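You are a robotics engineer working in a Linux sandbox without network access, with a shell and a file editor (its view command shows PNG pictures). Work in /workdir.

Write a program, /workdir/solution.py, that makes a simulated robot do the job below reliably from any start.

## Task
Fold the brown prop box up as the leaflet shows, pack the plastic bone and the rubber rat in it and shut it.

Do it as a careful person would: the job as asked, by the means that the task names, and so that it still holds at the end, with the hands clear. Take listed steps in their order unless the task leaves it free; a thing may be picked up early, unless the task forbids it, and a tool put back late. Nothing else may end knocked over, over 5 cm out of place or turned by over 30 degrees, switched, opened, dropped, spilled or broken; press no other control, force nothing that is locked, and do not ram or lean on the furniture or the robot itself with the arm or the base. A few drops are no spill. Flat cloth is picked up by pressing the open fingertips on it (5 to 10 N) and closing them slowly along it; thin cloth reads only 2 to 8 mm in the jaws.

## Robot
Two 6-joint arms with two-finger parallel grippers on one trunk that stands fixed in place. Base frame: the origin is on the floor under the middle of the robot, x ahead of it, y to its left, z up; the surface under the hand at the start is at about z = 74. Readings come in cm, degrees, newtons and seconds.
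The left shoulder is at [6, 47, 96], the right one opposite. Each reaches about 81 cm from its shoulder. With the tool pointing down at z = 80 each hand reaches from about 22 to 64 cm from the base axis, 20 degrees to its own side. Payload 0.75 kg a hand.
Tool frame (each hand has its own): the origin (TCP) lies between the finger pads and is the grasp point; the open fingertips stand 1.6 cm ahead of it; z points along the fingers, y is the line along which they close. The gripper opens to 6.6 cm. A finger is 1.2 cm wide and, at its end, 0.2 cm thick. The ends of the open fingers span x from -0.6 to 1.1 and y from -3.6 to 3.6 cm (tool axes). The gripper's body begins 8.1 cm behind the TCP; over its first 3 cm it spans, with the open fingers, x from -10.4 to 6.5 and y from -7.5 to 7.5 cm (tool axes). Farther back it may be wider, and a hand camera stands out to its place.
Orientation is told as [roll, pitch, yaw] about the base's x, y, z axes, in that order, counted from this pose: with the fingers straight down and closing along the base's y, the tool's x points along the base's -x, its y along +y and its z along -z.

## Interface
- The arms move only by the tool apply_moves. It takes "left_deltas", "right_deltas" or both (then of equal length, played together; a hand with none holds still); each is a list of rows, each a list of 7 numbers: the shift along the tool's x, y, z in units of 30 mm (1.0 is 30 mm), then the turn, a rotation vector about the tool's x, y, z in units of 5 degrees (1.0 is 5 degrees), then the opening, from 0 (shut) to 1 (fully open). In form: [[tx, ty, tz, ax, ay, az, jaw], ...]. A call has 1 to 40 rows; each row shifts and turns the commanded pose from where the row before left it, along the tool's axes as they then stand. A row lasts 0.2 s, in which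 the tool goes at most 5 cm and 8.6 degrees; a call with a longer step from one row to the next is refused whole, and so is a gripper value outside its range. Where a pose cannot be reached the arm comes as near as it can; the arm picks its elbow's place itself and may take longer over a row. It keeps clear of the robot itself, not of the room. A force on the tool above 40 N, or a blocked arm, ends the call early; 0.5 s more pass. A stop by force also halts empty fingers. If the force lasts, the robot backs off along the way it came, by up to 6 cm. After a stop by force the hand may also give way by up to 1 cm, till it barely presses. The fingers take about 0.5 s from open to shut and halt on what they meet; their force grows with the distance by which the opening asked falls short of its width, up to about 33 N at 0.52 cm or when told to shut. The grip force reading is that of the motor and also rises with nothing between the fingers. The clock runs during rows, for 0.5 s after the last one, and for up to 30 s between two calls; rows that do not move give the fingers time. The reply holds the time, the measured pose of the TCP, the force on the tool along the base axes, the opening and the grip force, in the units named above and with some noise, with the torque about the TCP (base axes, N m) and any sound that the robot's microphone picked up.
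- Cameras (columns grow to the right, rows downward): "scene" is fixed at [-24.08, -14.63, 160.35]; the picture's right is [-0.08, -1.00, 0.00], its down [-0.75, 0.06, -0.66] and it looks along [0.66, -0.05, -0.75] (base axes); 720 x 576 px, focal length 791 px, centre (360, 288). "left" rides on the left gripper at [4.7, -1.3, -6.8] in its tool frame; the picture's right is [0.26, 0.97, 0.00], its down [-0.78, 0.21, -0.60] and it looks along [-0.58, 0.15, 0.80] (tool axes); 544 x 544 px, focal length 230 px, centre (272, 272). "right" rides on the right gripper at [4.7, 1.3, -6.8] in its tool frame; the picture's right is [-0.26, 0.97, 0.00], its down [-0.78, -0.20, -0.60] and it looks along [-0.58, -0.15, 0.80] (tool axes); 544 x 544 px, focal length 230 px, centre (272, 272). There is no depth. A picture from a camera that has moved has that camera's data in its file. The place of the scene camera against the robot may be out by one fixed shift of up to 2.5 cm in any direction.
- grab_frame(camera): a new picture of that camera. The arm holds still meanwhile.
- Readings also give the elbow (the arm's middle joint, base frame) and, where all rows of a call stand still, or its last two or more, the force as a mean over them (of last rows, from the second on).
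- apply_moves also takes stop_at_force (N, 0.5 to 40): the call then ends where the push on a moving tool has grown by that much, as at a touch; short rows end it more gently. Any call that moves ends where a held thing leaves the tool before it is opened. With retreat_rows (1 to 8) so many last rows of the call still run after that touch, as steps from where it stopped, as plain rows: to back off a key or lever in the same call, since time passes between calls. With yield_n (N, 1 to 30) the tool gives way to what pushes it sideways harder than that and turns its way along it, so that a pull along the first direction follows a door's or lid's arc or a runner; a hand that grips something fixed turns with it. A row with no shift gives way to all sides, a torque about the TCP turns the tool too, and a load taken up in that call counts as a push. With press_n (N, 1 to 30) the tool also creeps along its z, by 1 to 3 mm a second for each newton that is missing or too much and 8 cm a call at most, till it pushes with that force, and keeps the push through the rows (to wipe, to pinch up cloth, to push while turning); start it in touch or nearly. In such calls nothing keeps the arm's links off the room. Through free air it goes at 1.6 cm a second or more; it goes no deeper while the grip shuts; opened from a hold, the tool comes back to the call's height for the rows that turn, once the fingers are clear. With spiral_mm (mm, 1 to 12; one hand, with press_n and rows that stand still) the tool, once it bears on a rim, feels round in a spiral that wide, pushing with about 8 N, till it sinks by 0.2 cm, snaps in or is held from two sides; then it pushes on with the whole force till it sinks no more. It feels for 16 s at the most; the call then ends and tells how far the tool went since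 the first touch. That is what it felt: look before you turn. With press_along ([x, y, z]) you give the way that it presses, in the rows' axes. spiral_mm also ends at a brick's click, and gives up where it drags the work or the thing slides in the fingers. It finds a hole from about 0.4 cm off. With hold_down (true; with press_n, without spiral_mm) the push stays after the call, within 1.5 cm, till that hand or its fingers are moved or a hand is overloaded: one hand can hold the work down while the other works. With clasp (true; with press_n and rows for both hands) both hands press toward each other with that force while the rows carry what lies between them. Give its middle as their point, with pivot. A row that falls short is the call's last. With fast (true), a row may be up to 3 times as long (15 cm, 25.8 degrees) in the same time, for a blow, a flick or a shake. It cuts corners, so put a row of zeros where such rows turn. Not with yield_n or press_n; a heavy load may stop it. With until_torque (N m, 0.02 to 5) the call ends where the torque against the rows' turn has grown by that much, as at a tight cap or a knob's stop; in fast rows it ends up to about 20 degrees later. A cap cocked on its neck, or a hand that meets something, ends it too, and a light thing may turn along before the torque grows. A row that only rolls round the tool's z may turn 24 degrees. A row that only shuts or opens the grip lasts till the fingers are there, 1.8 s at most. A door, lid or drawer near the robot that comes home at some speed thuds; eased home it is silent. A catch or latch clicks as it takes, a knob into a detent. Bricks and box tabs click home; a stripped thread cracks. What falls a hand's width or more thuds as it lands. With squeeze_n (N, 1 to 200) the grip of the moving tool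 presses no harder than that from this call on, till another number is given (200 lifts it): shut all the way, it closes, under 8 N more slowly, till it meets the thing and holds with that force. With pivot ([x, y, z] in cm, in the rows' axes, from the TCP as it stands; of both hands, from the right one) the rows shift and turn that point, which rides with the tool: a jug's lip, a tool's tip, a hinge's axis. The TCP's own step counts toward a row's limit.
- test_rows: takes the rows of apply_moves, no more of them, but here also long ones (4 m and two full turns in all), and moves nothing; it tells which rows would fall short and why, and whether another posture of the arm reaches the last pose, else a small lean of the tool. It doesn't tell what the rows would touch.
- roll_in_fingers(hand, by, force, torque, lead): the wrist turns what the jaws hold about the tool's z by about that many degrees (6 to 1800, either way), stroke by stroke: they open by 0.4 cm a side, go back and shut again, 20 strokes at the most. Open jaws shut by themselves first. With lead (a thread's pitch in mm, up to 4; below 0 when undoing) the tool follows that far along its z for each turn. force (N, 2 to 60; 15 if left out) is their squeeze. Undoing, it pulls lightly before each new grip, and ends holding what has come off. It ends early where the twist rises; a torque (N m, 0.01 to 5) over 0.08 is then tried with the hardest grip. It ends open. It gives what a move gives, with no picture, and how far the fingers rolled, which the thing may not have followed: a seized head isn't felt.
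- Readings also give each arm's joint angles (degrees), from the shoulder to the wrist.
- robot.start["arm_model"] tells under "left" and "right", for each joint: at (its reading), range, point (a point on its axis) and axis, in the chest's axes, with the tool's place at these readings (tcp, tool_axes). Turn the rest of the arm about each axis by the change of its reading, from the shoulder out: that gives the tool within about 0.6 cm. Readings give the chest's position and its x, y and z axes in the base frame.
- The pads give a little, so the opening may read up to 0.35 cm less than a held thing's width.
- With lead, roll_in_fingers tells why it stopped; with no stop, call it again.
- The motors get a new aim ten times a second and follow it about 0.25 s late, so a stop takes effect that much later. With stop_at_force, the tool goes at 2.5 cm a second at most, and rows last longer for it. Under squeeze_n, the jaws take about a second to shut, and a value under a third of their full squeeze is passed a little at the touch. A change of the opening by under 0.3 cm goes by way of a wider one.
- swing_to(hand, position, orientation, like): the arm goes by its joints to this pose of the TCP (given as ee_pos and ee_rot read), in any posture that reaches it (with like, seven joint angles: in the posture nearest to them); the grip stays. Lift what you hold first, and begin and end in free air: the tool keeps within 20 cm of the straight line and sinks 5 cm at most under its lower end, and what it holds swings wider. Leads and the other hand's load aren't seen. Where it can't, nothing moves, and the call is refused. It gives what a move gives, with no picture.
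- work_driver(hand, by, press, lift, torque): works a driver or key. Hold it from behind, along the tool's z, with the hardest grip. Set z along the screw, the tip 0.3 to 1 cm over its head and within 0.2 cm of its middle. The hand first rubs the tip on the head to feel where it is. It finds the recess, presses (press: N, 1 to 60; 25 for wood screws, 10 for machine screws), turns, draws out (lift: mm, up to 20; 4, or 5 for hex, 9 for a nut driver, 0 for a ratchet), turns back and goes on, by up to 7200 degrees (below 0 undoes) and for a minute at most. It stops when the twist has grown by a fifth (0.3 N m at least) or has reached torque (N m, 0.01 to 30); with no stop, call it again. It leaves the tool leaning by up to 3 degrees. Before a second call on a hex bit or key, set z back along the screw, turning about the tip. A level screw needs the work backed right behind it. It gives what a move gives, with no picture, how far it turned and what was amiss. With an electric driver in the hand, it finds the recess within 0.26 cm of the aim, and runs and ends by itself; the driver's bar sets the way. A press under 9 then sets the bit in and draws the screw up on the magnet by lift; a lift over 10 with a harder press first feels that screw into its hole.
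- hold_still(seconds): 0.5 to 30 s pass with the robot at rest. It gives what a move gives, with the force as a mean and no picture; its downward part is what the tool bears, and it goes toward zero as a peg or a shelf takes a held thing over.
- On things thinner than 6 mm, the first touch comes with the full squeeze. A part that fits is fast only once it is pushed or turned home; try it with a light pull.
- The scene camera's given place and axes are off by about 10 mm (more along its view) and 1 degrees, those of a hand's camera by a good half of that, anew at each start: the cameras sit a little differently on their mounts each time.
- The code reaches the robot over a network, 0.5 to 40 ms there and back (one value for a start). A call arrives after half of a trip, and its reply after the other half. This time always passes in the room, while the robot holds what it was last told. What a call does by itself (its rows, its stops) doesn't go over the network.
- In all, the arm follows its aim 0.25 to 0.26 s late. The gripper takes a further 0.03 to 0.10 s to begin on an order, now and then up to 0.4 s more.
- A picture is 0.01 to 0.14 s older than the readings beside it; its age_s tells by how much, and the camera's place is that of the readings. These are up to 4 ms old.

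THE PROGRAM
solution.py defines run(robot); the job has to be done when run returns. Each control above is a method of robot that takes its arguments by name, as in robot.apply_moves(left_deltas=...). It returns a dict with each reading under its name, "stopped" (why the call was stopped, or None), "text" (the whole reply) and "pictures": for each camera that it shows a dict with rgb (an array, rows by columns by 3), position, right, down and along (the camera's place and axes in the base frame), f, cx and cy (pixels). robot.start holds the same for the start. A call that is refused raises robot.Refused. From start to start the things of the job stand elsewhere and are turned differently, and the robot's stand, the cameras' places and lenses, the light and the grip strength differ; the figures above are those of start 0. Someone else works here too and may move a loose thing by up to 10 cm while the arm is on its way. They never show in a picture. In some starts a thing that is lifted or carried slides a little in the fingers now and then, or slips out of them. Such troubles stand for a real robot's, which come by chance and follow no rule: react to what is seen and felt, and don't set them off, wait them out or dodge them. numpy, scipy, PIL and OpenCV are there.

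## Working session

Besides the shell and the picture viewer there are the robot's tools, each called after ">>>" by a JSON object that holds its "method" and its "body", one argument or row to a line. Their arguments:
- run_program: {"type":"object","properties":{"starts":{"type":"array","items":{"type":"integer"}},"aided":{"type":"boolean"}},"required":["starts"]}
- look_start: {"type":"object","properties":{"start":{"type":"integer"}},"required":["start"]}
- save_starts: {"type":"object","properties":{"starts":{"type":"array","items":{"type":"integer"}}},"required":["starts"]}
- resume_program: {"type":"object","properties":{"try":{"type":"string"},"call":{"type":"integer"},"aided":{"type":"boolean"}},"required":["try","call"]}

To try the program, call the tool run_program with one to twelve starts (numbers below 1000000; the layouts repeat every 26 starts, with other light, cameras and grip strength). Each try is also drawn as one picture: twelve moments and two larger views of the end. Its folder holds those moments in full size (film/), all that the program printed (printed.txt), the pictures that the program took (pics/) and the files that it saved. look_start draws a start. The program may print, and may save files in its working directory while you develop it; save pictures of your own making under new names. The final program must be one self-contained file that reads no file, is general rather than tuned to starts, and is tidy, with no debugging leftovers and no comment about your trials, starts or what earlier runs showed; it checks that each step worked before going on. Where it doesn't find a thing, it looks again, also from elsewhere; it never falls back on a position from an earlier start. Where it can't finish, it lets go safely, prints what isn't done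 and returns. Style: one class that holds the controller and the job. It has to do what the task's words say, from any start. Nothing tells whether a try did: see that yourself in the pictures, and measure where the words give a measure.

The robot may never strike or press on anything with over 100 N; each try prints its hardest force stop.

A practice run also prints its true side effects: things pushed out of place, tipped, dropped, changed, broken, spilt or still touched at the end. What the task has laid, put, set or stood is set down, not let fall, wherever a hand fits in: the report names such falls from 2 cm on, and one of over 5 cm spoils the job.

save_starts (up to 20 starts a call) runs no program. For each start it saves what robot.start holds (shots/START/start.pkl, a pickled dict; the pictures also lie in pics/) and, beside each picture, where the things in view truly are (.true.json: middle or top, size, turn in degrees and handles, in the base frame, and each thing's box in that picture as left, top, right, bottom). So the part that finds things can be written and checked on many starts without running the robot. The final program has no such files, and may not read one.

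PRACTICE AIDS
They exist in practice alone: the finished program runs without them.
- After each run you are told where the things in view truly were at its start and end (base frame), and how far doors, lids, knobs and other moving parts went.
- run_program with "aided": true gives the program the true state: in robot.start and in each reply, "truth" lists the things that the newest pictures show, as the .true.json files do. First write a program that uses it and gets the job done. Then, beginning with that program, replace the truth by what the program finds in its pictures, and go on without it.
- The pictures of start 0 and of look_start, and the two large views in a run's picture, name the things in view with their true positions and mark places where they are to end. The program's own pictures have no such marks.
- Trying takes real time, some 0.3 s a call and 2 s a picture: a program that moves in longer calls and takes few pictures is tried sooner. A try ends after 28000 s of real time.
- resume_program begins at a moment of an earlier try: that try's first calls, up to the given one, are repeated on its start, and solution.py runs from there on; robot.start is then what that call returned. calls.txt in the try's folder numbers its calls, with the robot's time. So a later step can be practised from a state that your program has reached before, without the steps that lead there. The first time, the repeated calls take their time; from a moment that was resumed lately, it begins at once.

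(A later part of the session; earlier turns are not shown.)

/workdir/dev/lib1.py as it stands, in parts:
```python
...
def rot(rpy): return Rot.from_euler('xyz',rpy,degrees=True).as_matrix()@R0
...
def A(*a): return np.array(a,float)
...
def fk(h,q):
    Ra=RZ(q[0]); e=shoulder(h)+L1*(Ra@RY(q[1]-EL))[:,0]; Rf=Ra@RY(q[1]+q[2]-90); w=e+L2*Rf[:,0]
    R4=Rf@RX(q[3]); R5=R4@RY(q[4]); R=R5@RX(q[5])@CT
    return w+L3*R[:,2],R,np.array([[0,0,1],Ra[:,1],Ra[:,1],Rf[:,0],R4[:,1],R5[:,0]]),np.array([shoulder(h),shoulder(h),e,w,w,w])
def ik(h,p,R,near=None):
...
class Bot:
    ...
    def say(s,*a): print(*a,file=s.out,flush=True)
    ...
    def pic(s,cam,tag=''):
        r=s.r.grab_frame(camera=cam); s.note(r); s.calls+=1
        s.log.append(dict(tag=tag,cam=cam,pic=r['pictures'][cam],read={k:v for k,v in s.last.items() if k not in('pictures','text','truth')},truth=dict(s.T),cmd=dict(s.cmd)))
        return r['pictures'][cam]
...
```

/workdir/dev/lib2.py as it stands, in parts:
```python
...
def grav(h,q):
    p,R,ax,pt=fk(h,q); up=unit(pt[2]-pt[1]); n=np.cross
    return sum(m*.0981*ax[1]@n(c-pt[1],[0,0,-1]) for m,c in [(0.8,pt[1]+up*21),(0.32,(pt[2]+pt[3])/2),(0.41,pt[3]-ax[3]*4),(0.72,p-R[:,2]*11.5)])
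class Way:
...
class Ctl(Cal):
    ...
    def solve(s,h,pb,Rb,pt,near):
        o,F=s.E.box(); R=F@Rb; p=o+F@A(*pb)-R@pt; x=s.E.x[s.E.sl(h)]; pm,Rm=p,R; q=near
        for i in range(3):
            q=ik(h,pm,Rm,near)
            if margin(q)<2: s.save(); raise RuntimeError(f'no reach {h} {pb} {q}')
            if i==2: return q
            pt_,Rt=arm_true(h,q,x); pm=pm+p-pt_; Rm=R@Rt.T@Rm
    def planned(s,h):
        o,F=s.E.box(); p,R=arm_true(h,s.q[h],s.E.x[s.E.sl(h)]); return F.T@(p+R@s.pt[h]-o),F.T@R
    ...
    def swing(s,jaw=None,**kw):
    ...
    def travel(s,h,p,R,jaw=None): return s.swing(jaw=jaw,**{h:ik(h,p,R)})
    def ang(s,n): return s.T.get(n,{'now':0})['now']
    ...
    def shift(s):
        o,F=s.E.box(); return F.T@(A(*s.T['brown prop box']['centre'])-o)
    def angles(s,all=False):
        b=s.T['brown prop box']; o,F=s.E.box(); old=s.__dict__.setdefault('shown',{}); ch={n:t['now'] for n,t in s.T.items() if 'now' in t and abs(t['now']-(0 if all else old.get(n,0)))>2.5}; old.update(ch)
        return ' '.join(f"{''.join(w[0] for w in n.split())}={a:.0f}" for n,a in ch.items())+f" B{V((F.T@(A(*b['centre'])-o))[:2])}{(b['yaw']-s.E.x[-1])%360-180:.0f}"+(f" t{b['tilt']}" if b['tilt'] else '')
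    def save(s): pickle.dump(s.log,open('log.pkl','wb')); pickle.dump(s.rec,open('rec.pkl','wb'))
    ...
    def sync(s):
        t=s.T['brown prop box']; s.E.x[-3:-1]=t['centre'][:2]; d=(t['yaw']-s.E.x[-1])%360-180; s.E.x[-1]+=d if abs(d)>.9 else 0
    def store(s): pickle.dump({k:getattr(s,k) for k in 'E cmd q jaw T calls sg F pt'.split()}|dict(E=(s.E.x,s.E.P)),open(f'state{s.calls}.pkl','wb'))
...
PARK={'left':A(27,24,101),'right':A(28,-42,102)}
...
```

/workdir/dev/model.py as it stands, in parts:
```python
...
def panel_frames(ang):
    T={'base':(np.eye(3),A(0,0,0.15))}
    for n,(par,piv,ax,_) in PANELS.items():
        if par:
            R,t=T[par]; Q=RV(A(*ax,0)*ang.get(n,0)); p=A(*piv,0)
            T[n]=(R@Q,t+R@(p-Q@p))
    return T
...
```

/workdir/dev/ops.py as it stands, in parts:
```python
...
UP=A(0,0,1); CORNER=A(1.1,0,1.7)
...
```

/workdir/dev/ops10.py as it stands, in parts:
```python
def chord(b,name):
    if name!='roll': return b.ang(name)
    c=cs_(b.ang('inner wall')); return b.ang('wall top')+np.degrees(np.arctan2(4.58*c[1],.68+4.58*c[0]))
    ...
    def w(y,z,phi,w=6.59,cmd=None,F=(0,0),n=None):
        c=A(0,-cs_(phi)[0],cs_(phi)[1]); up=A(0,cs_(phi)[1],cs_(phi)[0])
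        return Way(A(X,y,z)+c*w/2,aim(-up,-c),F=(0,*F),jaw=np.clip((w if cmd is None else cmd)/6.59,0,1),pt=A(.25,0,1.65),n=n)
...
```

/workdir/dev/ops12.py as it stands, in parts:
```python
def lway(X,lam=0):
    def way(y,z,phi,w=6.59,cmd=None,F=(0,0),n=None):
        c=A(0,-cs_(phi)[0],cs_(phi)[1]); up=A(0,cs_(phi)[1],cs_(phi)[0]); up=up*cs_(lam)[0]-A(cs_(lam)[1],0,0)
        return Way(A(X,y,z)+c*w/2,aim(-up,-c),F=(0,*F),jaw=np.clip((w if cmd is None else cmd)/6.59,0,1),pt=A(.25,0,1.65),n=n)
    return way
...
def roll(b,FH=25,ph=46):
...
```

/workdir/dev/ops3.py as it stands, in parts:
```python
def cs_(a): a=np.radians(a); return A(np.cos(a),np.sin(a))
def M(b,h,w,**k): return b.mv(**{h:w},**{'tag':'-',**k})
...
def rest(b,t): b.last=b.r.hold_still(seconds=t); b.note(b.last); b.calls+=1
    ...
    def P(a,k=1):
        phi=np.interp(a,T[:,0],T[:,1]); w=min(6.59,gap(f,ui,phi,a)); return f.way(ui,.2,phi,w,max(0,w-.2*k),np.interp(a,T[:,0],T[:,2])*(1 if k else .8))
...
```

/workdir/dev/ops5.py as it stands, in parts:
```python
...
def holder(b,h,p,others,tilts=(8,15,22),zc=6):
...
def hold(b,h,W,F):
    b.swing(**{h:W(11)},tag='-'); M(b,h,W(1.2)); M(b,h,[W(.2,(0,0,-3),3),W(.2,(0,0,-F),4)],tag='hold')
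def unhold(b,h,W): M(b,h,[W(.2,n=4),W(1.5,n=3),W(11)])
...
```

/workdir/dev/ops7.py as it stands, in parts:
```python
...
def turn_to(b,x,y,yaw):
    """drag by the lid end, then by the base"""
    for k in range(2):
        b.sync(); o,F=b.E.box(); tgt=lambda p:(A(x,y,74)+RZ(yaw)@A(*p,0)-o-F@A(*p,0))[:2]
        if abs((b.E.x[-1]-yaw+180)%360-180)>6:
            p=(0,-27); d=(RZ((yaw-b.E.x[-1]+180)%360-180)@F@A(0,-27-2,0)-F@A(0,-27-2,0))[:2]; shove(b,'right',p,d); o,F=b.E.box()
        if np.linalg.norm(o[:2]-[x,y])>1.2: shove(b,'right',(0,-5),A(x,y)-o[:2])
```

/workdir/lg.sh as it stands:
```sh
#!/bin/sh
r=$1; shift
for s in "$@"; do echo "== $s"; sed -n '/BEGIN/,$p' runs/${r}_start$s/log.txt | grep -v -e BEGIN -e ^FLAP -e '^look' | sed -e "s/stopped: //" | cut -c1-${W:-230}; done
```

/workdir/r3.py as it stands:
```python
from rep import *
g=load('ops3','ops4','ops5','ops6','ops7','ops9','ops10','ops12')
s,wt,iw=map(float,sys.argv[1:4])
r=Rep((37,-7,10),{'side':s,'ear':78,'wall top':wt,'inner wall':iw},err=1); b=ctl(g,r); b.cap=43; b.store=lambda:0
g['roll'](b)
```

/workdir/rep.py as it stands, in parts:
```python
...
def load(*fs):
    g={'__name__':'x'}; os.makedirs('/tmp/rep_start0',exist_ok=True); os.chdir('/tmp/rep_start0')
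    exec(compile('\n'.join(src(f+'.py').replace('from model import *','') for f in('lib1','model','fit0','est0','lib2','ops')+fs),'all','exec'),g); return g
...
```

View /workdir/v/a.png

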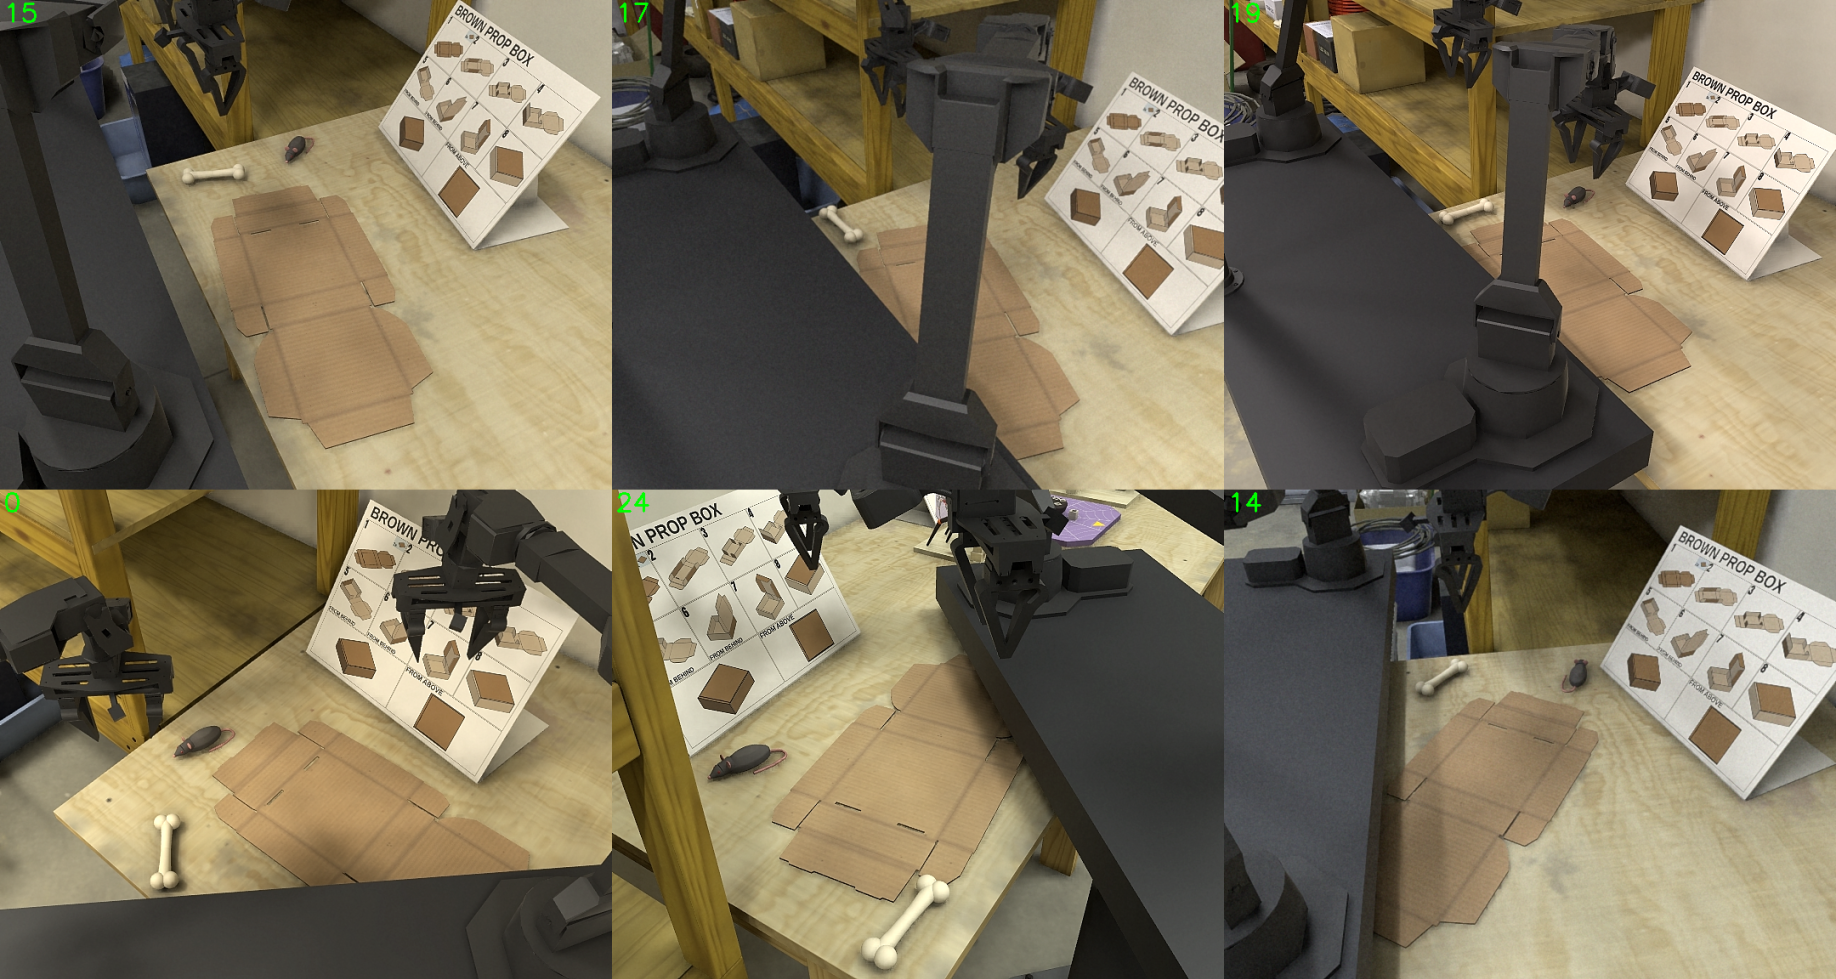

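```bash
cd /workdir; cat > dev/e26.py <<'E'
def run(robot):
    b=Ctl(robot); b.load('/workdir/runs/039_start15/state301.pkl'); b.say('BEGIN'); b.cap=43
    try:
        b.travel('left',PARK['left'],rot([0,0,0]))
        turn_to(b,37.5,-11,19); b.pic('scene'); b.store()
        roll(b)
    except RuntimeError as e: b.say(e)
    b.pic('scene'); b.store(); b.save()
E
./mk.sh dev/ops3.py dev/ops4.py dev/ops5.py dev/ops6.py dev/ops7.py dev/ops9.py dev/ops10.py dev/ops12.py dev/ops13.py dev/e26.py
sed -i 's/Rep((37,-7,10)/Rep((37.5,-11,19)/' r3.py; python r3.py 83 52 1 | cut -c1-170 | grep -v '^    F' | tail -22
```

```text
#7 lift l (0.1,12.1,6.3) e(0.1,-0.3,0.2) F(-8,38,1) w0.2 | fw=39 wt=55 B(0.0,0.0)-0  {lF1/iw:17 lF-1/iw:16 rF1/b:12 rF-1/b:14 lFmax:40}
#10 back l (0.0,15.8,3.4) e(0.0,0.1,0.0) F(-4,14,16) w6.6 | fw=18 wt=52 B(0.0,0.0)0  {lF1/iw:17 lF-1/iw:16 rF1/b:13 rF-1/b:15}
#12 f34.1 l (0.0,9.9,4.6) e(0.0,0.0,0.1) F(0,1,-16) w6.6 | fw=33 B(0.0,0.0)0  {rF1/b:15 rF-1/b:17 lF1/fw:2}
#13 f56 l (0.1,9.0,5.6) e(0.1,0.2,-0.2) F(5,-16,-14) w6.6 | lfe=81 rfe=81 fw=49 B(0.0,0.0)-0  {lF1/fw:4 rF1/b:14 rF-1/b:16}
#14 f72 l (0.1,8.3,6.5) e(0.1,0.2,-0.1) F(-1,5,13) w6.6 | lfe=85 rfe=85 fw=67 B(0.0,0.0)-0  {lF1/fw:5 rF1/b:14 rF-1/b:16}
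#15 f94 l (0.1,6.9,6.9) e(0.1,0.1,0.0) F(-6,25,15) w6.6 | lfe=95 rfe=95 fw=90 B(0.0,-0.1)-0  {lF1/fw:6 rF1/b:14 rF-1/b:16 lfe/wt:1 rfe/wt:1}
#18 vee45 l (0.2,7.6,6.1) e(0.2,0.1,0.0) F(1,4,14) w4.2 | lfe=91 rfe=91 B(0.0,-0.1)-0  {lF1/fw:5 rF1/b:14 rF-1/b:16}
#20 vee70 l (0.1,7.3,4.7) e(0.1,0.2,-0.3) F(-5,24,15) w4.7 | ls=86 rs=86 fw=85 wt=68 iw=6 B(0.0,-0.1)-0  {lF1/fw:6 rF1/b:14 rF-1/b:16 lfe/wt:1 rfe/wt:1 lF-1/iw:2}
#22 vee90 l (0.1,7.1,3.9) e(0.1,0.2,-0.3) F(-6,24,14) w4.5 | wt=82 iw=10 B(0.0,-0.1)-0  {lF1/fw:4 lF-1/iw:3 rF1/b:14 rF-1/b:16 lfe/wt:1 rfe/wt:1}
#24 vee105 l (0.1,6.9,3.4) e(0.1,0.1,-0.2) F(-6,25,15) w4.4 | ls=90 rs=90 fw=88 wt=90 iw=13 B(0.0,-0.1)-0  {lF1/fw:2 lF-1/iw:5 rF1/b:14 rF-1/b:16 lfe/wt:3 rfe/wt:3 lfe/iw
#26 vee120 l (0.1,6.9,2.9) e(0.1,0.1,-0.1) F(-5,26,16) w4.1 | iw=24 B(0.0,-0.1)-0  {lF1/fw:5 lF-1/iw:5 rF1/b:14 rF-1/b:16 lfe/wt:6 rfe/wt:6}
#28 vee135 l (0.1,7.0,2.4) e(0.1,0.0,0.1) F(-6,30,16) w3.6 | iw=40 B(0.0,-0.2)-0  {lF1/fw:8 lF-1/iw:5 rF1/b:14 rF-1/b:16 lfe/wt:6 rfe/wt:6 lFmax:40}
#30 vee150 l (0.1,7.2,2.0) e(0.1,0.0,0.2) F(-6,35,16) w2.9 | iw=55 B(0.0,-0.2)-0  {lF1/fw:9 lF-1/iw:5 rF1/b:14 rF-1/b:16 lfe/wt:6 lfe/iw:1 rfe/wt:6 rfe/iw:1 lFmax:42}
#32 vee162 l (0.1,7.5,1.6) e(0.1,0.0,0.3) F(-6,36,17) w2.3 | iw=67 B(0.0,-0.2)-0  {lF1/fw:9 lF-1/iw:4 rF1/b:14 rF-1/b:16 lfe/wt:5 lfe/iw:1 rfe/wt:5 rfe/iw:1 lFmax:44}
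#35 free r (-18.4,-26.6,26.1) e(0.0,-0.1,-0.2) F(23,-2,2) w0.0 | iw=72 B(0.0,-0.3)-0  {lF1/fw:7 lF-1/iw:4 rF1/b:14 rF-1/b:16 lfe/wt:7 lfe/iw:2 rfe/wt:8 rfe/iw:2 rFmax:39}
#36 level l (0.0,11.0,0.7) e(0.0,0.4,-0.8) F(-7,37,8) w2.2 | iw=77 B(-0.1,3.3)-1  {lF1/fw:4 lF-1/iw:4 lfe/fw:1 lfe/wt:7 lfe/iw:3 rfe/fw:1 rfe/wt:6 rfe/iw:3 lFmax:39}
#38 vee172 l (0.0,11.2,0.8) e(0.0,0.3,-0.5) F(7,-37,-9) w1.6 | iw=85 B(-0.1,3.2)-1 t1  {lF1/fw:5 lF-1/iw:5 lfe/wt:4 lfe/iw:3 rfe/wt:4 rfe/iw:3 lFmax:39}
#40 vee180 l (0.0,11.4,0.8) e(0.0,0.3,-0.3) F(7,-36,-9) w1.0 | iw=92 B(-0.1,3.1)-1 sound: click {lF1/fw:3 lF-1/iw:3 lfe/wt:3 lfe/iw:2 rfe/wt:5 rfe/iw:2 lFmax:39}
#42 vee180 l (0.0,11.4,0.8) e(0.0,0.3,-0.3) F(7,-36,-9) w0.9 |  B(-0.1,3.0)-1  {lF-1/iw:12 lfe/fw:1 lfe/wt:7 lfe/iw:6 rfe/fw:1 rfe/wt:7 rfe/iw:6 lF1/fw:12}
#44 vee180 l (0.0,11.4,0.8) e(0.0,0.3,-0.3) F(7,-36,-9) w0.8 |  B(-0.1,3.0)-1  {lF1/fw:33 lF-1/iw:33 lfe/fw:1 lfe/wt:7 lfe/iw:15 rfe/fw:1 rfe/wt:7 rfe/iw:15}
#46 open l (0.1,8.4,1.4) e(0.1,0.1,0.1) F(8,-35,-8) w4.0 |  B(0.0,0.1)-1  {lF1/fw:33 lF-1/iw:33 lfe/fw:1 lfe/wt:6 lfe/iw:15 rfe/fw:1 rfe/wt:8 rfe/iw:15 lFmax:38}
ls=90 rs=90 lfe=90 rfe=90 lbe=78 rbe=78 fw=89 wt=88 iw=90 B(0.0,0.1)-1 {lfe/wt:5 rfe/wt:5}
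```

>>> {"method": "resume_program", "body": {
  "try": "039_start15",
  "call": 301,
  "aided": true
}}

```text
start 15: the program ran to its end; ended at 1079 s after 68 calls; force stops 2, the hardest at 40 N; side effects: none; picture: runs/040_start15/film.png
truly, at the start (base frame, cm): brown prop box middle [40.5, -20.6, 74.1], turned 171.0 degrees; plastic bone middle [35.2, 7.5, 75.2], turned -18.0 degrees; brown prop box inside top [40.4, -20.7, 74.3], turned 171.0 degrees; rubber rat middle [54.8, 8.9, 75.3], turned -136.0 degrees; brown prop box right side middle [30.0, -18.8, 74.1], turned to 0.0 degrees (shut 90.0, open 0.0); brown prop box right front ear middle [31.8, -7.7, 74.1], turned to -0.0 degrees (shut 90.0, open 0.0); brown prop box front wall middle [42.3, -9.6, 74.1], turned to -0.0 degrees (shut 90.0, open 0.0); brown prop box wall top middle [42.7, -6.8, 74.1], turned to -0.0 degrees (shut 90.0, open 0.0); brown prop box right back ear middle [28.2, -29.8, 74.1], turned to 0.0 degrees (shut 90.0, open 0.0); brown prop box inner wall middle [43.2, -4.1, 74.1], turned to 0.0 degrees (shut 90.0, open 0.0); brown prop box back wall middle [38.6, -31.5, 74.1], turned to -0.0 degrees (shut 90.0, open 0.0); brown prop box left side middle [50.9, -22.3, 74.1], turned to 0.0 degrees (shut 90.0, open 0.0); brown prop box left front ear middle [52.8, -11.2, 74.1], turned to -0.0 degrees (shut 90.0, open 0.0); brown prop box left back ear middle [49.1, -33.2, 74.1], turned to 0.0 degrees (shut 90.0, open 0.0); brown prop box right lid wing middle [27.4, -40.8, 74.1], turned to 0.0 degrees (shut 90.0, open 0.0); brown prop box lid middle [36.9, -42.0, 74.1], turned to 0.0 degrees (shut 90.0, open 0.0)
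truly, at the end (base frame, cm): brown prop box middle [38.3, -10.0, 74.2], turned -168.0 degrees; plastic bone middle [54.9, -14.5, 75.2], turned -91.0 degrees; brown prop box inside top [38.3, -10.2, 74.3], turned -168.0 degrees; rubber rat middle [54.8, 8.9, 75.3], turned -136.0 degrees; brown prop box inner wall middle [36.2, 0.1, 79.8], turned to 43.7 degrees (shut 90.0, open 0.0); brown prop box wall top middle [35.8, 1.9, 77.9], turned to 50.7 degrees (shut 90.0, open 0.0); brown prop box front wall middle [36.2, 0.2, 75.8], turned to 43.4 degrees (shut 90.0, open 0.0); brown prop box right front ear middle [31.2, -2.6, 76.8], turned to 82.8 degrees (shut 90.0, open 0.0); brown prop box left side middle [46.4, -8.4, 76.6], turned to 85.7 degrees (shut 90.0, open 0.0); brown prop box right side middle [30.1, -11.7, 76.6], turned to 86.3 degrees (shut 90.0, open 0.0); brown prop box left back ear middle [45.6, -17.6, 76.8], turned to 77.6 degrees (shut 90.0, open 0.0); brown prop box right back ear middle [34.5, -19.9, 76.8], turned to 76.6 degrees (shut 90.0, open 0.0); brown prop box back wall middle [40.5, -21.0, 74.2], turned to -0.7 degrees (shut 90.0, open 0.0); brown prop box right lid wing middle [33.3, -33.6, 74.2], turned to 0.6 degrees (shut 90.0, open 0.0); brown prop box lid flap middle [44.6, -41.3, 74.2], turned to 0.6 degrees (shut 90.0, open 0.0); brown prop box lid middle [42.6, -31.3, 74.1], turned to 0.5 degrees (shut 90.0, open 0.0)
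truly, parts that move: brown prop box right side turns from 90 (shut) to 0 (open) degrees: 0 at the start, 0 to 90.3 on the way, 86.3 at the end; brown prop box right front ear turns from 90 (shut) to 0 (open) degrees: -0 at the start, -0 to 134.6 on the way, 82.8 at the end; brown prop box front wall turns from 90 (shut) to 0 (open) degrees: -0 at the start, -1.1 to 95.9 on the way, 43.4 at the end; brown prop box wall top turns from 90 (shut) to 0 (open) degrees: -0 at the start, -0 to 93.4 on the way, 50.7 at the end; brown prop box right back ear turns from 90 (shut) to 0 (open) degrees: 0 at the start, 0 to 76.8 on the way, 76.6 at the end; brown prop box inner wall turns from 90 (shut) to 0 (open) degrees: 0 at the start, -3.4 to 85.6 on the way, 43.7 at the end; brown prop box back wall turns from 90 (shut) to 0 (open) degrees: -0 at the start, -2.6 to 0.4 on the way, -0.7 at the end; brown prop box left side turns from 90 (shut) to 0 (open) degrees: 0 at the start, 0 to 90.3 on the way, 85.7 at the end
```

```bash
cd /workdir; W=170 ./lg.sh 040 15
```

```text
== 15
#302  l (-7.8,31.5,25.4) e(0.1,0.1,0.0) F(2,-1,-8) w2.5 | rs=84 rfe=76 wt=52 rbe=77 ls=85 lfe=70 lbe=78 B(-0.3,-0.4)0 
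#306 shove (0.0,-27.0,0.0) (7.5,1.0,0.0) 6  B(5.1,1.1)5
#310 shove (0.0,-5.0,0.0) (-4.4,-4.3,0.0) 14  B(-3.6,-3.5)0
#314 shove (0.0,-27.0,0.0) (5.0,0.4,0.0) 10  B(3.1,0.4)3
#318 shove (0.0,-5.0,0.0) (-4.0,-1.0,0.0) 14  B(-3.1,-0.9)-1
holder 2.0
#322 hold r (-0.1,-4.3,0.2) e(-0.1,-0.3,0.0) F(-3,-2,30) w0.0 |  B(0.0,0.1)0 
#323 roll l (0.1,19.6,9.2) e(0.1,-0.1,0.0) F(0,0,6) w3.2 |  B(0.0,0.0)0 
#325 pinch l (0.1,15.0,2.6) e(0.1,-0.3,0.1) F(-5,8,6) w0.2 |  B(0.0,0.0)0 
#326 lift l (0.0,12.0,6.4) e(0.0,-0.5,0.3) F(-6,23,-6) w0.2 | fw=44 wt=46 ls=78 lfe=75 B(0.0,0.0)1 
    F(-5,17,-6)g33 44.3 46.2 2.3 78.3 81.5
#329 back l (0.0,15.9,3.5) e(0.0,0.2,0.1) F(-4,10,7) w6.6 | fw=20 wt=51 B(-0.1,0.1)1 
    F(-4,10,7)g0 20.5 50.9 1.3 78.3 81.5
#331 f36.5 l (0.3,9.9,5.5) e(0.3,0.0,0.9) F(-1,11,-2) w6.6 | fw=42 B(-0.1,0.1)1 
#332 f56 l (0.2,8.9,6.6) e(0.2,0.0,0.7) F(5,-7,-8) w6.6 | rs=80 rfe=82 fw=58 lfe=80 B(-0.1,0.1)1 
#333 f72 l (0.2,8.1,7.3) e(0.2,-0.1,0.8) F(1,2,9) w6.6 | rfe=85 fw=72 lfe=85 B(-0.1,0.1)1 
#334 f94 l (0.2,6.7,7.7) e(0.2,-0.2,0.8) F(-4,15,8) w6.6 | rfe=98 fw=91 wt=48 lfe=100 B(-0.1,0.0)1 
    F(-2,12,9)g0 91.8 47.7 1.3 78.1 80.2
#337 vee45 l (0.1,7.1,7.2) e(0.1,-0.5,1.1) F(4,-4,8) w4.1 | rfe=95 lfe=97 B(-0.1,0.0)1 
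    F(4,-4,8)g0 88.7 49.9 1.2 78.5 80.2
#339 vee70 l (0.1,6.4,7.0) e(0.1,-0.8,2.1) F(-4,14,17) w4.5 | rfe=106 wt=65 ls=82 lfe=106 B(-0.1,0.0)1 
    F(-4,14,17)g0 92.3 65.3 -0.9 81.6 82.0
#341 vee90 l (0.1,6.1,6.7) e(0.1,-1.0,2.5) F(-3,10,23) w4.4 | rfe=114 wt=72 lfe=114 B(-0.1,0.0)1 
    F(-3,10,23)g0 93.1 72.0 -1.4 82.0 81.9
#343 vee105 l (0.1,5.9,6.4) e(0.1,-1.0,2.7) F(-1,10,27) w4.2 | rfe=122 wt=76 lfe=120 B(-0.1,0.0)1 
    F(-1,10,27)g0 93.6 76.1 -2.5 81.9 81.9
#345 vee120 l (0.1,5.9,6.1) e(0.1,-1.0,3.1) F(-7,22,27) w4.0 | fw=94 iw=-3 B(-0.1,0.0)1 
    F(-7,22,27)g0 93.7 76.5 -3.3 81.7 81.6
#347 vee135 l (0.1,5.8,5.7) e(0.1,-1.2,3.4) F(-3,14,31) w3.5 | rfe=131 lfe=129 B(0.0,0.0)1 
    F(-3,14,31)g0 94.9 77.7 -3.4 81.0 80.7
#349 vee150 l (0.1,6.0,5.5) e(0.1,-1.3,3.7) F(1,-2,3) w2.9 | rfe=135 lfe=134 B(0.0,0.0)1 stopped in row 4 (left): F at 40 N 
    F(1,-2,3)g1 95.9 75.7 -2.3 79.3 79.6
#351 vee162 l (0.1,6.1,5.5) e(0.1,-1.5,4.2) F(2,-2,4) w2.3 | rfe=122 wt=71 lfe=121 B(0.0,-0.1)1 stopped in row 5 (left): F at 40 N 
    F(2,-2,4)g1k0.9 94.7 70.7 -2.4 79.4 79.2
#354 free r (-15.7,-28.9,26.5) e(-0.2,-0.2,0.3) F(10,1,3) w0.0 | rfe=118 iw=0 lfe=118 B(0.1,-0.2)1 
#355 level l (0.1,9.2,4.7) e(0.1,-1.4,3.2) F(-8,16,21) w2.3 | rs=90 rfe=90 fw=81 wt=80 iw=39 ls=90 lfe=90 B(0.0,0.6)1 t23 
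    F(-8,16,21)g3 81.2 80.0 38.8 90.3 90.3
#357 vee172 l (0.2,9.5,4.7) e(0.2,-1.5,3.4) F(5,-16,12) w1.6 | bw=-3 B(0.1,0.9)1 t27 
    F(5,-16,12)g1 81.5 79.8 39.6 90.3 90.3
#359 vee180 l (0.2,9.7,4.5) e(0.2,-1.5,3.3) F(2,-15,12) w0.9 | wt=76 iw=49 B(0.1,1.5)1 t34 
    F(2,-15,12)g0 82.5 75.9 48.7 90.3 90.3
#361 vee180 l (0.2,9.9,4.3) e(0.2,-1.3,3.2) F(0,-6,10) w0.8 | iw=54 B(0.1,1.9)1 t38 
    F(0,-6,10)g0 83.2 74.1 53.7 90.3 90.3
#363 vee180 l (0.3,10.0,4.2) e(0.2,-1.2,3.1) F(3,-9,9) w0.0 |  B(0.1,2.6)1 t44 
    F(3,-9,9)g24 83.5 74.8 53.4 90.3 90.3
#365 open l (0.2,7.9,2.6) e(0.2,-0.5,1.3) F(0,0,11) w3.6 | fw=89 wt=81 iw=86 B(-0.2,3.1)-2 t59 
    F(0,0,11)g0 88.6 81.0 85.6 90.2 90.2
rs=86 rfe=83 fw=43 wt=51 rbe=77 iw=44 ls=86 lfe=82 lbe=78 B(-0.1,-2.0)0
```

```bash
cd /workdir; cat > t16.py <<'E'
import pickle,glob,numpy as np,collections
exec(open('dev/lib1.py').read().split('STD=')[0]); exec('def grav'+open('dev/lib2.py').read().split('def grav')[1].split('class Way')[0])
D=collections.defaultdict(list)
for f in sorted(glob.glob('runs/*/rec.pkl')):
    st=int(f.split('start')[1].split('/')[0].split('_')[0])
    for r in pickle.load(open(f,'rb')):
        if r['qc'] is None or r['stop'] or r['Fd'].any(): continue
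        if fk(r['h'],r['qm'])[0][2]<81: continue
        D[(st,r['h'])].append(np.r_[r['qc']-r['qm'],r['sg'],grav(r['h'],r['qm'])-6.5,r['qm']-r['qd']])
for k in sorted(D):
    a=np.unique(np.array(D[k]),axis=0); out=f'{k} n{len(a)}'
    if len(a)<12: continue
    for j in range(6):
        m=abs(a[:,6+j])>.99; s=a[m,6+j]; g=a[m,12]; X=np.c_[s,s*0+1] if j!=1 else np.c_[s,s*0+1,s*g,g]
        c=np.linalg.lstsq(X,a[m,j],rcond=None)[0]; out+=f' | {np.round(c,2)} {np.std(a[m,j]-X@c):.2f}'
    print(out)
E
python t16.py | cut -c1-200
```

```text
Traceback (most recent call last):
  File "/workdir/t16.py", line 7, in <module>
    if r['qc'] is None or r['stop'] or r['Fd'].any(): continue
                                       ~^^^^^^
KeyError: 'Fd'
```

```bash
cd /workdir; sed -i "s/if r\['qc'\] is None or/if 'Fd' not in r or r['qc'] is None or/" t16.py; python t16.py | cut -c1-200
```

```text
(5, 'right') n18 | [0.15 0.06] 0.21 | [ 1.18 -0.13 -0.09 -0.31] 0.28 | [ 0.43 -0.06] 0.32 | [ 0.08 -0.04] 0.24 | [0.3  0.02] 0.25 | [0.3  0.14] 0.28
(15, 'left') n40 | [ 0.13 -0.13] 0.29 | [ 1.25 -0.44  0.08 -0.26] 0.63 | [ 0.35 -0.07] 0.31 | [ 0.23 -0.12] 0.40 | [ 0.13 -0.1 ] 0.43 | [0.01 0.05] 0.47
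(15, 'right') n296 | [0.1 0.1] 0.46 | [ 1.02 -0.29  0.08 -0.18] 0.82 | [ 0.3  -0.17] 0.46 | [ 0.35 -0.28] 3.24 | [ 0.27 -0.01] 0.63 | [0.39 0.27] 3.16
(31, 'right') n18 | [0.03 0.03] 0.27 | [ 1.27  0.05 -0.22 -0.47] 0.34 | [ 0.54 -0.12] 0.58 | [ 0.11 -0.07] 0.29 | [0.41 0.08] 0.31 | [0.25 0.06] 0.39
(41, 'right') n123 | [0.1  0.01] 0.17 | [ 0.99 -0.39  0.07 -0.17] 0.22 | [ 0.31 -0.1 ] 0.26 | [0.06 0.07] 0.30 | [0.18 0.05] 0.26 | [ 0.25 -0.02] 0.33
(57, 'right') n19 | [0.13 0.11] 0.25 | [ 2.22  0.82 -0.84 -1.01] 0.96 | [0.5  0.03] 0.34 | [ 0.12 -0.2 ] 0.67 | [ 0.85 -0.45] 2.14 | [0.54 0.39] 0.77
(67, 'right') n70 | [0.04 0.  ] 0.35 | [ 1.04 -0.23 -0.01 -0.25] 0.49 | [ 0.29 -0.15] 0.45 | [0.04 0.07] 0.30 | [0.22 0.09] 0.36 | [ 0.18 -0.04] 0.51
(83, 'right') n19 | [0.11 0.  ] 0.29 | [ 2.28  0.77 -0.8  -1.04] 0.86 | [0.63 0.06] 0.24 | [ 0.13 -0.12] 0.55 | [ 0.77 -0.41] 1.94 | [0.47 0.23] 0.63
(93, 'right') n72 | [0.11 0.04] 0.18 | [ 1.64  0.26 -0.39 -0.63] 1.27 | [ 0.3 -0.1] 0.34 | [0.07 0.03] 0.29 | [ 0.5  -0.24] 1.64 | [0.23 0.01] 0.29
(103, 'right') n13 | [0.04 0.21] 0.40 | [ 0.97 -0.33  0.01 -0.22] 0.28 | [ 0.01 -0.13] 0.48 | [-0.02 -0.04] 0.28 | [ 0.06 -0.13] 0.33 | [0.25 0.29] 0.39
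(129, 'left') n13 | [ 0.27 -0.17] 0.36 | [ 1.03 -0.35  0.01 -0.23] 0.28 | [0.12 0.14] 0.34 | [ 0.18 -0.12] 0.38 | [ 0.18 -0.19] 0.29 | [0.16 0.01] 0.36
(155, 'left') n12 | [ 0.07 -0.01] 0.13 | [ 1.11 -0.51  0.07 -0.11] 0.27 | [ 0.53 -0.26] 0.57 | [ 0.15 -0.19] 0.40 | [0.33 0.11] 0.43 | [ 0.18 -0.22] 0.28
```

```bash
cd /workdir; cat > dev/ops14.py <<'E'
def roll(b,FH=25,ph=46):
    b.sync(); h='left'; w=lway(0); t0=chord(b,'roll')
    KEY=[w(13,4,0,0),w(18,6,ph),w(15,.3,ph),w(12,2.5,ph),w(8.8,3.5,ph),w(8.8,3.6,15,4),w(8.8,2,10,2)]
    W=holder(b,'right',(0,-4,0),KEY,tilts=(15,22,28),zc=7.5); hold(b,'right',W,FH); b.sync()
    def show(): b.pic(h); b.say('   ',st(b,h),*[b.ang(n) for n in('front wall','wall top','inner wall','left side','right side','left front ear','right front ear')])
    def go(ws,tag,**k):
        for i in range(3):
            r=M(b,h,ws(),tag=tag,**{'learn':0,**k})
            if not r['stopped']: return
            M(b,'right',[W(.2,(0,0,-3),2),W(.2,(0,0,-FH),4)])
    def on(f,n=2):
        H=A(8.67,.15)+.15*cs_(f-90); phi=np.interp(f,[50,80],[ph,57]); p=H+5.4*cs_(f)-1.4*cs_(90-ph) if f<90-ph else H+np.interp(f,[90-ph,90],[3.8,3.8])*cs_(f)
        return w(p[0]+b.shift()[1],max(p[1],.3),phi,F=2*cs_(f+90),n=n)
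    def pin(f,ww,dz=0,k=0,n=2):
        phi=max(-5,85-t0-f); p=A(8.67,.15)+5.1*cs_(f)+(2.8+dz)*cs_(90-phi)+ww/2*cs_(-phi); return w(p[0]+b.shift()[1],p[1],phi,ww,F=k*cs_(f+90),n=n)
    b.swing(left=pin(0,3.2,8),tag='roll'); b.pic(h); b.sync()
    M(b,h,[pin(0,3.2,4),pin(0,3.2),pin(0,0,n=5),pin(0,0,n=3)],squeeze_n=25,tag='pinch')
    go(lambda:[pin(f,0,k=min(6,f/3)) for f in(10,20,30,34)],'lift'); rest(b,3); show()
    M(b,h,[pin(22,0),pin(22,3.2,n=4),pin(22,3.2,4),w(21,7,ph),w(18,1,ph)],tag='back',learn=.5); f0=b.ang('front wall')
    for fs in((f0,f0+8,f0+16),(48,56),(64,72),(78,82)): go(lambda:[on(f) for f in fs],f'f{fs[-1]}',learn=.7)
    show(); b.store(); tuck(b,W,FH)
def tuck(b,W=None,FH=25,X=0):
    h='left'; d=b.shift(); w=lway(X)
    def vee(t,dy=0,sq=0,Fy=3,phi=None):
        T=(45,70,90,105,120,135,150,162,180); a=np.interp(t,T,(2.9,2.8,2.8,3,3.2,3.4,3.6,3.8,3.9)); Fz=np.interp(t,T,(0,3,5,6,6,5,4,3,3))
        if phi is None: phi=np.interp(t,T,(57,50,42,35,28,21,15,13,0))
        f=np.interp(t,[100,135],[82,90]); wt=np.interp(t,[45,90,120],[45,80,90]); P=panel_frames({'front wall':f,'wall top':wt,'inner wall':t-wt})['inner wall']; q=(P[0]@[0,14.24+a,-.15]+P[1])[1:]
        H=A(8.67,.15)+.15*cs_(f-90); s,ww=np.linalg.solve(np.array([cs_(f),cs_(180-phi)]).T,q-H); p=H+s*cs_(f)
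        return w(p[0]+d[1]+dy,p[1],phi,ww,ww-sq,F=(-Fy,-Fz),n=3)
    def show(): b.pic(h); b.say('   ',st(b,h),*[b.ang(n) for n in('front wall','wall top','inner wall','left side','right side','left front ear','right front ear')])
    for t in(45,70,90,105,120,135,150,162): M(b,h,vee(t),tag=f'vee{t}',learn=.7 if t<75 else 0,squeeze_n=40); show()
    b.store()
    if W: unhold(b,'right',W)
    else: p,R=b.planned('right'); M(b,'right',[Way(p,R,n=4),Way(p+UP*1.5,R,n=3),Way(p+UP*11,R)])
    b.swing(right=ik('right',PARK['right'],rot([0,0,0])),tag='free')
    M(b,h,[vee(162,dy,Fy=0,phi=p) for p,dy in((12,1),(6,2),(0,3))],tag='level',learn=0); show()
    for t,s in((172,0),(180,0),(180,.3),(180,1)): M(b,h,vee(t,3,s,0,0),tag=f'vee{t}',learn=0); show()
    b.sync(); b.store(); y=8.85; M(b,h,[w(y,1.3,0,1,0,n=3),w(y+1.5,1.3,0,4,n=4),w(y+1.5,1.3,0,4,n=3)],tag='open'); show()
    if b.ang('wall top')>70 and b.ang('inner wall')>75: M(b,h,w(y+1.5,9,0,4)); b.pic('left')
    b.say(b.angles(True))
E
cat > dev/e26.py <<'E'
def run(robot):
    b=Ctl(robot); b.load('/workdir/runs/040_start15/state319.pkl'); b.say('BEGIN'); b.cap=43
    try:
        roll(b)
    except RuntimeError as e: b.say(e)
    b.pic('scene'); b.store(); b.save()
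E
ls runs/040_start15/*.pkl
./mk.sh dev/ops3.py dev/ops4.py dev/ops5.py dev/ops6.py dev/ops7.py dev/ops9.py dev/ops10.py dev/ops12.py dev/ops13.py dev/ops14.py dev/e26.py
sed -i "s/'ops12')/'ops12','ops13','ops14')/" r3.py; python r3.py 80 52 1 | cut -c1-130 | grep -v '^    F' | tail -19
```

```text
runs/040_start15/log.pkl
runs/040_start15/rec.pkl
runs/040_start15/state319.pkl
runs/040_start15/state336.pkl
runs/040_start15/state352.pkl
runs/040_start15/state364.pkl
runs/040_start15/state369.pkl
#12 f56 l (0.1,9.0,5.3) e(0.1,0.3,-0.4) F(5,-15,-13) w6.6 | fw=46 B(0.0,0.0)-0  {lF1/fw:5 rF1/b:14 rF-1/b:16}
#13 f72 l (0.1,8.1,6.3) e(0.1,0.1,-0.1) F(-1,5,13) w6.6 | lfe=84 rfe=84 fw=68 B(0.0,0.0)-0  {lF1/fw:5 rF1/b:14 rF-1/b:16}
#14 f82 l (0.2,7.6,6.6) e(0.2,0.0,0.0) F(-4,22,14) w6.6 | lfe=87 rfe=87 fw=79 B(0.0,-0.1)-0  {lF1/fw:5 rF1/b:14 rF-1/b:16}
#16 vee45 l (0.0,8.2,6.5) e(0.0,-0.1,0.2) F(7,-15,-14) w4.0 | fw=82 B(0.0,-0.1)-0  {lF1/fw:4 rF1/b:14 rF-1/b:16}
#18 vee70 l (-0.1,7.7,5.2) e(-0.1,-0.1,0.1) F(-5,24,15) w4.5 | wt=65 iw=5 B(0.0,-0.1)-0  {lF1/fw:5 rF1/b:14 rF-1/b:16 lF-1/iw:2 lf
#20 vee90 l (-0.2,7.4,4.3) e(-0.2,-0.1,0.0) F(-5,25,15) w4.4 | ls=86 rs=86 lfe=93 rfe=93 wt=80 iw=10 B(0.0,-0.1)-0  {lF1/fw:5 lF-1
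#22 vee105 l (-0.2,7.1,3.7) e(-0.2,-0.2,0.0) F(-5,24,15) w4.3 | ls=90 rs=90 lfe=89 rfe=89 fw=85 wt=89 B(0.0,-0.1)-0  {lF1/fw:2 lF-
#24 vee120 l (-0.1,6.9,3.0) e(-0.1,-0.1,0.2) F(-5,29,17) w4.1 | iw=24 B(0.0,-0.1)-0  {lF1/fw:5 lF-1/iw:5 rF1/b:14 rF-1/b:16 lfe/wt
#26 vee135 l (-0.1,7.0,2.4) e(-0.1,-0.1,0.3) F(-5,31,17) w3.6 | fw=89 iw=38 B(0.0,-0.1)-0  {lF1/fw:9 lF-1/iw:5 rF1/b:14 rF-1/b:16 
#28 vee150 l (-0.1,7.3,2.0) e(-0.1,-0.1,0.4) F(-6,36,16) w2.9 | iw=54 B(0.0,-0.1)-0  {lF1/fw:9 lF-1/iw:6 rF1/b:14 rF-1/b:16 lfe/wt
#30 vee162 l (-0.1,7.5,1.7) e(-0.1,-0.2,0.5) F(-7,37,16) w2.3 | iw=67 B(0.0,-0.1)-0  {lF1/fw:10 lF-1/iw:5 rF1/b:14 rF-1/b:16 lfe/w
#33 free r (-18.4,-26.6,26.1) e(0.0,-0.1,-0.2) F(23,-2,2) w0.0 | iw=71 B(-0.1,-0.3)-0  {lF1/fw:8 lF-1/iw:4 rF1/b:14 rF-1/b:16 lfe/
#34 level l (-0.3,10.5,1.4) e(-0.3,-0.2,-0.1) F(-7,37,10) w2.2 |  B(-0.2,2.8)-1  {lF1/fw:5 lF-1/iw:5 lfe/wt:7 lfe/iw:3 rfe/wt:7 rf
#36 vee172 l (-0.3,10.9,1.4) e(-0.3,-0.2,0.1) F(7,-37,-7) w1.6 | iw=82 B(-0.2,2.8)-1  {lF1/fw:4 lF-1/iw:4 lfe/wt:7 lfe/iw:3 rfe/wt
#38 vee180 l (-0.2,11.3,1.0) e(-0.2,0.0,-0.2) F(7,-36,-8) w1.0 | iw=92 B(-0.2,3.0)-1 sound: click {lF1/fw:4 lF-1/iw:4 lfe/wt:7 lfe
#40 vee180 l (-0.2,11.3,1.0) e(-0.2,0.0,-0.2) F(7,-36,-8) w0.9 |  B(-0.2,2.9)-1  {lF-1/iw:12 lfe/fw:1 lfe/wt:6 lfe/iw:5 rfe/fw:1 r
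#42 vee180 l (-0.2,11.3,1.0) e(-0.2,0.0,-0.2) F(7,-35,-8) w0.8 |  B(-0.2,2.9)-1  {lF1/fw:33 lF-1/iw:33 lfe/fw:1 lfe/wt:7 lfe/iw:15
#44 open l (-0.2,8.2,1.5) e(-0.2,-0.1,0.2) F(7,-29,-9) w4.0 |  B(-0.1,-0.1)-1  {lF1/fw:34 lF-1/iw:34 lfe/fw:1 lfe/wt:6 lfe/iw:15 r
ls=90 rs=90 lfe=90 rfe=90 lbe=78 rbe=78 fw=89 wt=87 iw=90 B(-0.1,-0.1)-1 {lfe/wt:5 rfe/wt:5}
```

>>> {"method": "resume_program", "body": {
  "try": "040_start15",
  "call": 319,
  "aided": true
}}

```text
start 15: the program ran to its end; ended at 1049 s after 28 calls; force stops 3, the hardest at 40 N; side effects: prop box front is still touched; picture: runs/041_start15/film.png
truly, at the start (base frame, cm): brown prop box middle [40.5, -20.6, 74.1], turned 171.0 degrees; plastic bone middle [35.2, 7.5, 75.2], turned -18.0 degrees; brown prop box inside top [40.4, -20.7, 74.3], turned 171.0 degrees; rubber rat middle [54.8, 8.9, 75.3], turned -136.0 degrees; brown prop box right side middle [30.0, -18.8, 74.1], turned to 0.0 degrees (shut 90.0, open 0.0); brown prop box right front ear middle [31.8, -7.7, 74.1], turned to -0.0 degrees (shut 90.0, open 0.0); brown prop box front wall middle [42.3, -9.6, 74.1], turned to -0.0 degrees (shut 90.0, open 0.0); brown prop box wall top middle [42.7, -6.8, 74.1], turned to -0.0 degrees (shut 90.0, open 0.0); brown prop box right back ear middle [28.2, -29.8, 74.1], turned to 0.0 degrees (shut 90.0, open 0.0); brown prop box inner wall middle [43.2, -4.1, 74.1], turned to 0.0 degrees (shut 90.0, open 0.0); brown prop box back wall middle [38.6, -31.5, 74.1], turned to -0.0 degrees (shut 90.0, open 0.0); brown prop box left side middle [50.9, -22.3, 74.1], turned to 0.0 degrees (shut 90.0, open 0.0); brown prop box left front ear middle [52.8, -11.2, 74.1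], turned to -0.0 degrees (shut 90.0, open 0.0); brown prop box left back ear middle [49.1, -33.2, 74.1], turned to 0.0 degrees (shut 90.0, open 0.0); brown prop box right lid wing middle [27.4, -40.8, 74.1], turned to 0.0 degrees (shut 90.0, open 0.0); brown prop box lid middle [36.9, -42.0, 74.1], turned to 0.0 degrees (shut 90.0, open 0.0)
truly, at the end (base frame, cm): brown prop box middle [41.7, -26.6, 74.3], turned -171.0 degrees; plastic bone middle [54.9, -14.5, 75.2], turned -91.0 degrees; brown prop box inside top [41.7, -26.8, 74.4], turned -171.0 degrees; rubber rat middle [54.8, 8.9, 75.3], turned -136.0 degrees; brown prop box front wall middle [39.9, -15.6, 74.1], turned to 0.9 degrees (shut 90.0, open 0.0); brown prop box wall top middle [39.5, -13.0, 74.4], turned to 52.5 degrees (shut 90.0, open 0.0); brown prop box left front ear middle [46.1, -16.8, 77.2], turned to 78.5 degrees (shut 90.0, open 0.0); brown prop box inner wall middle [39.2, -11.4, 76.6], turned to 0.9 degrees (shut 90.0, open 0.0); brown prop box right front ear middle [34.6, -18.7, 77.1], turned to 77.8 degrees (shut 90.0, open 0.0); brown prop box left side middle [50.3, -25.1, 76.7], turned to 77.3 degrees (shut 90.0, open 0.0); brown prop box right side middle [33.2, -28.0, 76.7], turned to 80.0 degrees (shut 90.0, open 0.0); brown prop box left back ear middle [49.1, -34.4, 77.4], turned to 77.7 degrees (shut 90.0, open 0.0); brown prop box right back ear middle [37.3, -36.4, 77.3], turned to 76.6 degrees (shut 90.0, open 0.0); brown prop box back wall middle [43.5, -37.6, 74.4], turned to -1.1 degrees (shut 90.0, open 0.0); brown prop box lid middle [45.3, -48.0, 74.3], turned to -0.3 degrees (shut 90.0, open 0.0); brown prop box left lid wing middle [54.8, -46.8, 74.3], turned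 to 0.2 degrees (shut 90.0, open 0.0)
truly, parts that move: brown prop box right side turns from 90 (shut) to 0 (open) degrees: 0 at the start, 0 to 83.9 on the way, 80 at the end; brown prop box right front ear turns from 90 (shut) to 0 (open) degrees: -0 at the start, -0 to 79 on the way, 77.8 at the end; brown prop box front wall turns from 90 (shut) to 0 (open) degrees: -0 at the start, -0 to 49.9 on the way, 0.9 at the end; brown prop box wall top turns from 90 (shut) to 0 (open) degrees: -0 at the start, -0 to 73.7 on the way, 52.5 at the end; brown prop box right back ear turns from 90 (shut) to 0 (open) degrees: 0 at the start, 0 to 76.7 on the way, 76.6 at the end; brown prop box inner wall turns from 90 (shut) to 0 (open) degrees: 0 at the start, 0 to 4.1 on the way, 0.9 at the end; brown prop box back wall turns from 90 (shut) to 0 (open) degrees: -0 at the start, -1.2 to 2.6 on the way, -1.1 at the end; brown prop box left side turns from 90 (shut) to 0 (open) degrees: 0 at the start, 0 to 85 on the way, 77.3 at the end
```

```bash
cd /workdir; W=150 ./lg.sh 041 15
```

```text
== 15
holder 2.0
#322 hold r (0.0,-4.3,0.2) e(0.0,-0.3,0.0) F(3,-1,30) w0.0 | rs=84 rfe=76 wt=51 rbe=77 ls=85 lfe=70 lbe=78 B(0.1,0.1)0 
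#323 roll l (0.0,19.5,9.2) e(0.0,-0.1,0.0) F(1,-2,7) w3.2 |  B(0.0,0.0)0 
#325 pinch l (0.1,15.1,2.6) e(0.1,-0.3,0.1) F(-4,8,5) w0.2 | wt=54 B(0.0,0.0)0 
#326 lift l (0.0,12.4,6.2) e(0.0,-0.5,0.4) F(-6,19,-6) w0.2 | fw=41 wt=46 ls=79 lfe=74 B(-0.2,0.1)1 
    F(-4,13,-4)g33 41.5 46.0 1.1 78.6 82.0 74.1 77.7
#329 back l (0.1,15.9,3.5) e(0.1,0.2,0.1) F(-5,10,7) w6.6 | fw=20 wt=52 B(-0.2,0.1)1 
#330 f36.0 l (0.3,10.0,5.4) e(0.3,0.0,0.8) F(-2,15,0) w6.6 | fw=40 B(-0.2,0.0)1 
#331 f56 l (0.5,9.2,6.0) e(0.5,0.5,0.3) F(2,-2,2) w6.6 | rs=80 rfe=79 fw=50 B(0.0,-0.1)0 stopped in row 5 (left): F at 40 N 
#333 f56 l (0.0,7.4,6.5) e(0.0,-0.2,0.8) F(4,-9,-5) w6.6 | fw=28 bw=3 B(-0.3,-3.1)1 t4 
#334 f72 l (-0.2,5.0,6.0) e(-0.2,0.0,-0.4) F(1,0,5) w6.6 |  B(-0.4,-5.9)2 t3 
#335 f82 l (-0.2,1.6,6.6) e(-0.2,0.0,0.0) F(-6,14,8) w6.6 |  B(-0.4,-9.9)1 t1 
    F(-6,14,8)g0 26.1 51.9 1.3 77.3 80.0 78.5 78.0
#337 vee45 l (0.1,-1.4,6.4) e(0.1,0.1,0.1) F(-6,19,9) w3.9 | fw=25 wt=56 bw=-0 lfe=78 B(-0.3,-13.9)0 
    F(-6,19,9)g0 25.0 56.2 1.5 77.3 80.0 78.5 77.9
#339 vee70 l (0.5,-2.2,6.1) e(0.5,-0.1,1.0) F(-7,25,17) w4.6 | fw=13 wt=62 B(-0.1,-14.8)0 
    F(-7,25,17)g2 13.3 62.3 2.4 77.3 80.0 78.5 77.9
#341 vee90 l (0.7,-2.6,6.0) e(0.6,-0.3,1.7) F(8,-13,0) w4.4 | fw=3 wt=74 iw=4 B(-0.2,-15.5)-1 t1 stopped in row 4 (left): F at 40 N 
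    F(8,-13,0)g1k1.0 2.8 73.7 3.7 77.3 80.0 78.5 77.9
#343 vee105 l (1.0,-3.0,6.2) e(1.0,-0.4,2.6) F(-5,29,19) w4.3 |  B(0.0,-16.0)-1 t1 
    F(-5,29,19)g1k1.0 1.3 72.2 4.1 77.3 80.0 78.5 77.8
#345 vee120 l (1.1,-3.2,6.4) e(1.1,-0.4,3.6) F(9,-22,4) w4.1 | wt=52 iw=1 B(0.1,-16.3)-2 t1 stopped in row 4 (left): F at 40 N 
    F(9,-22,4)g0k1.0 0.9 52.5 0.9 77.3 80.0 78.5 77.8
no reach left [ 0.38 -2.9   3.53] [-58.27  74.11  18.38  -9.13  64.24 -67.18]
```

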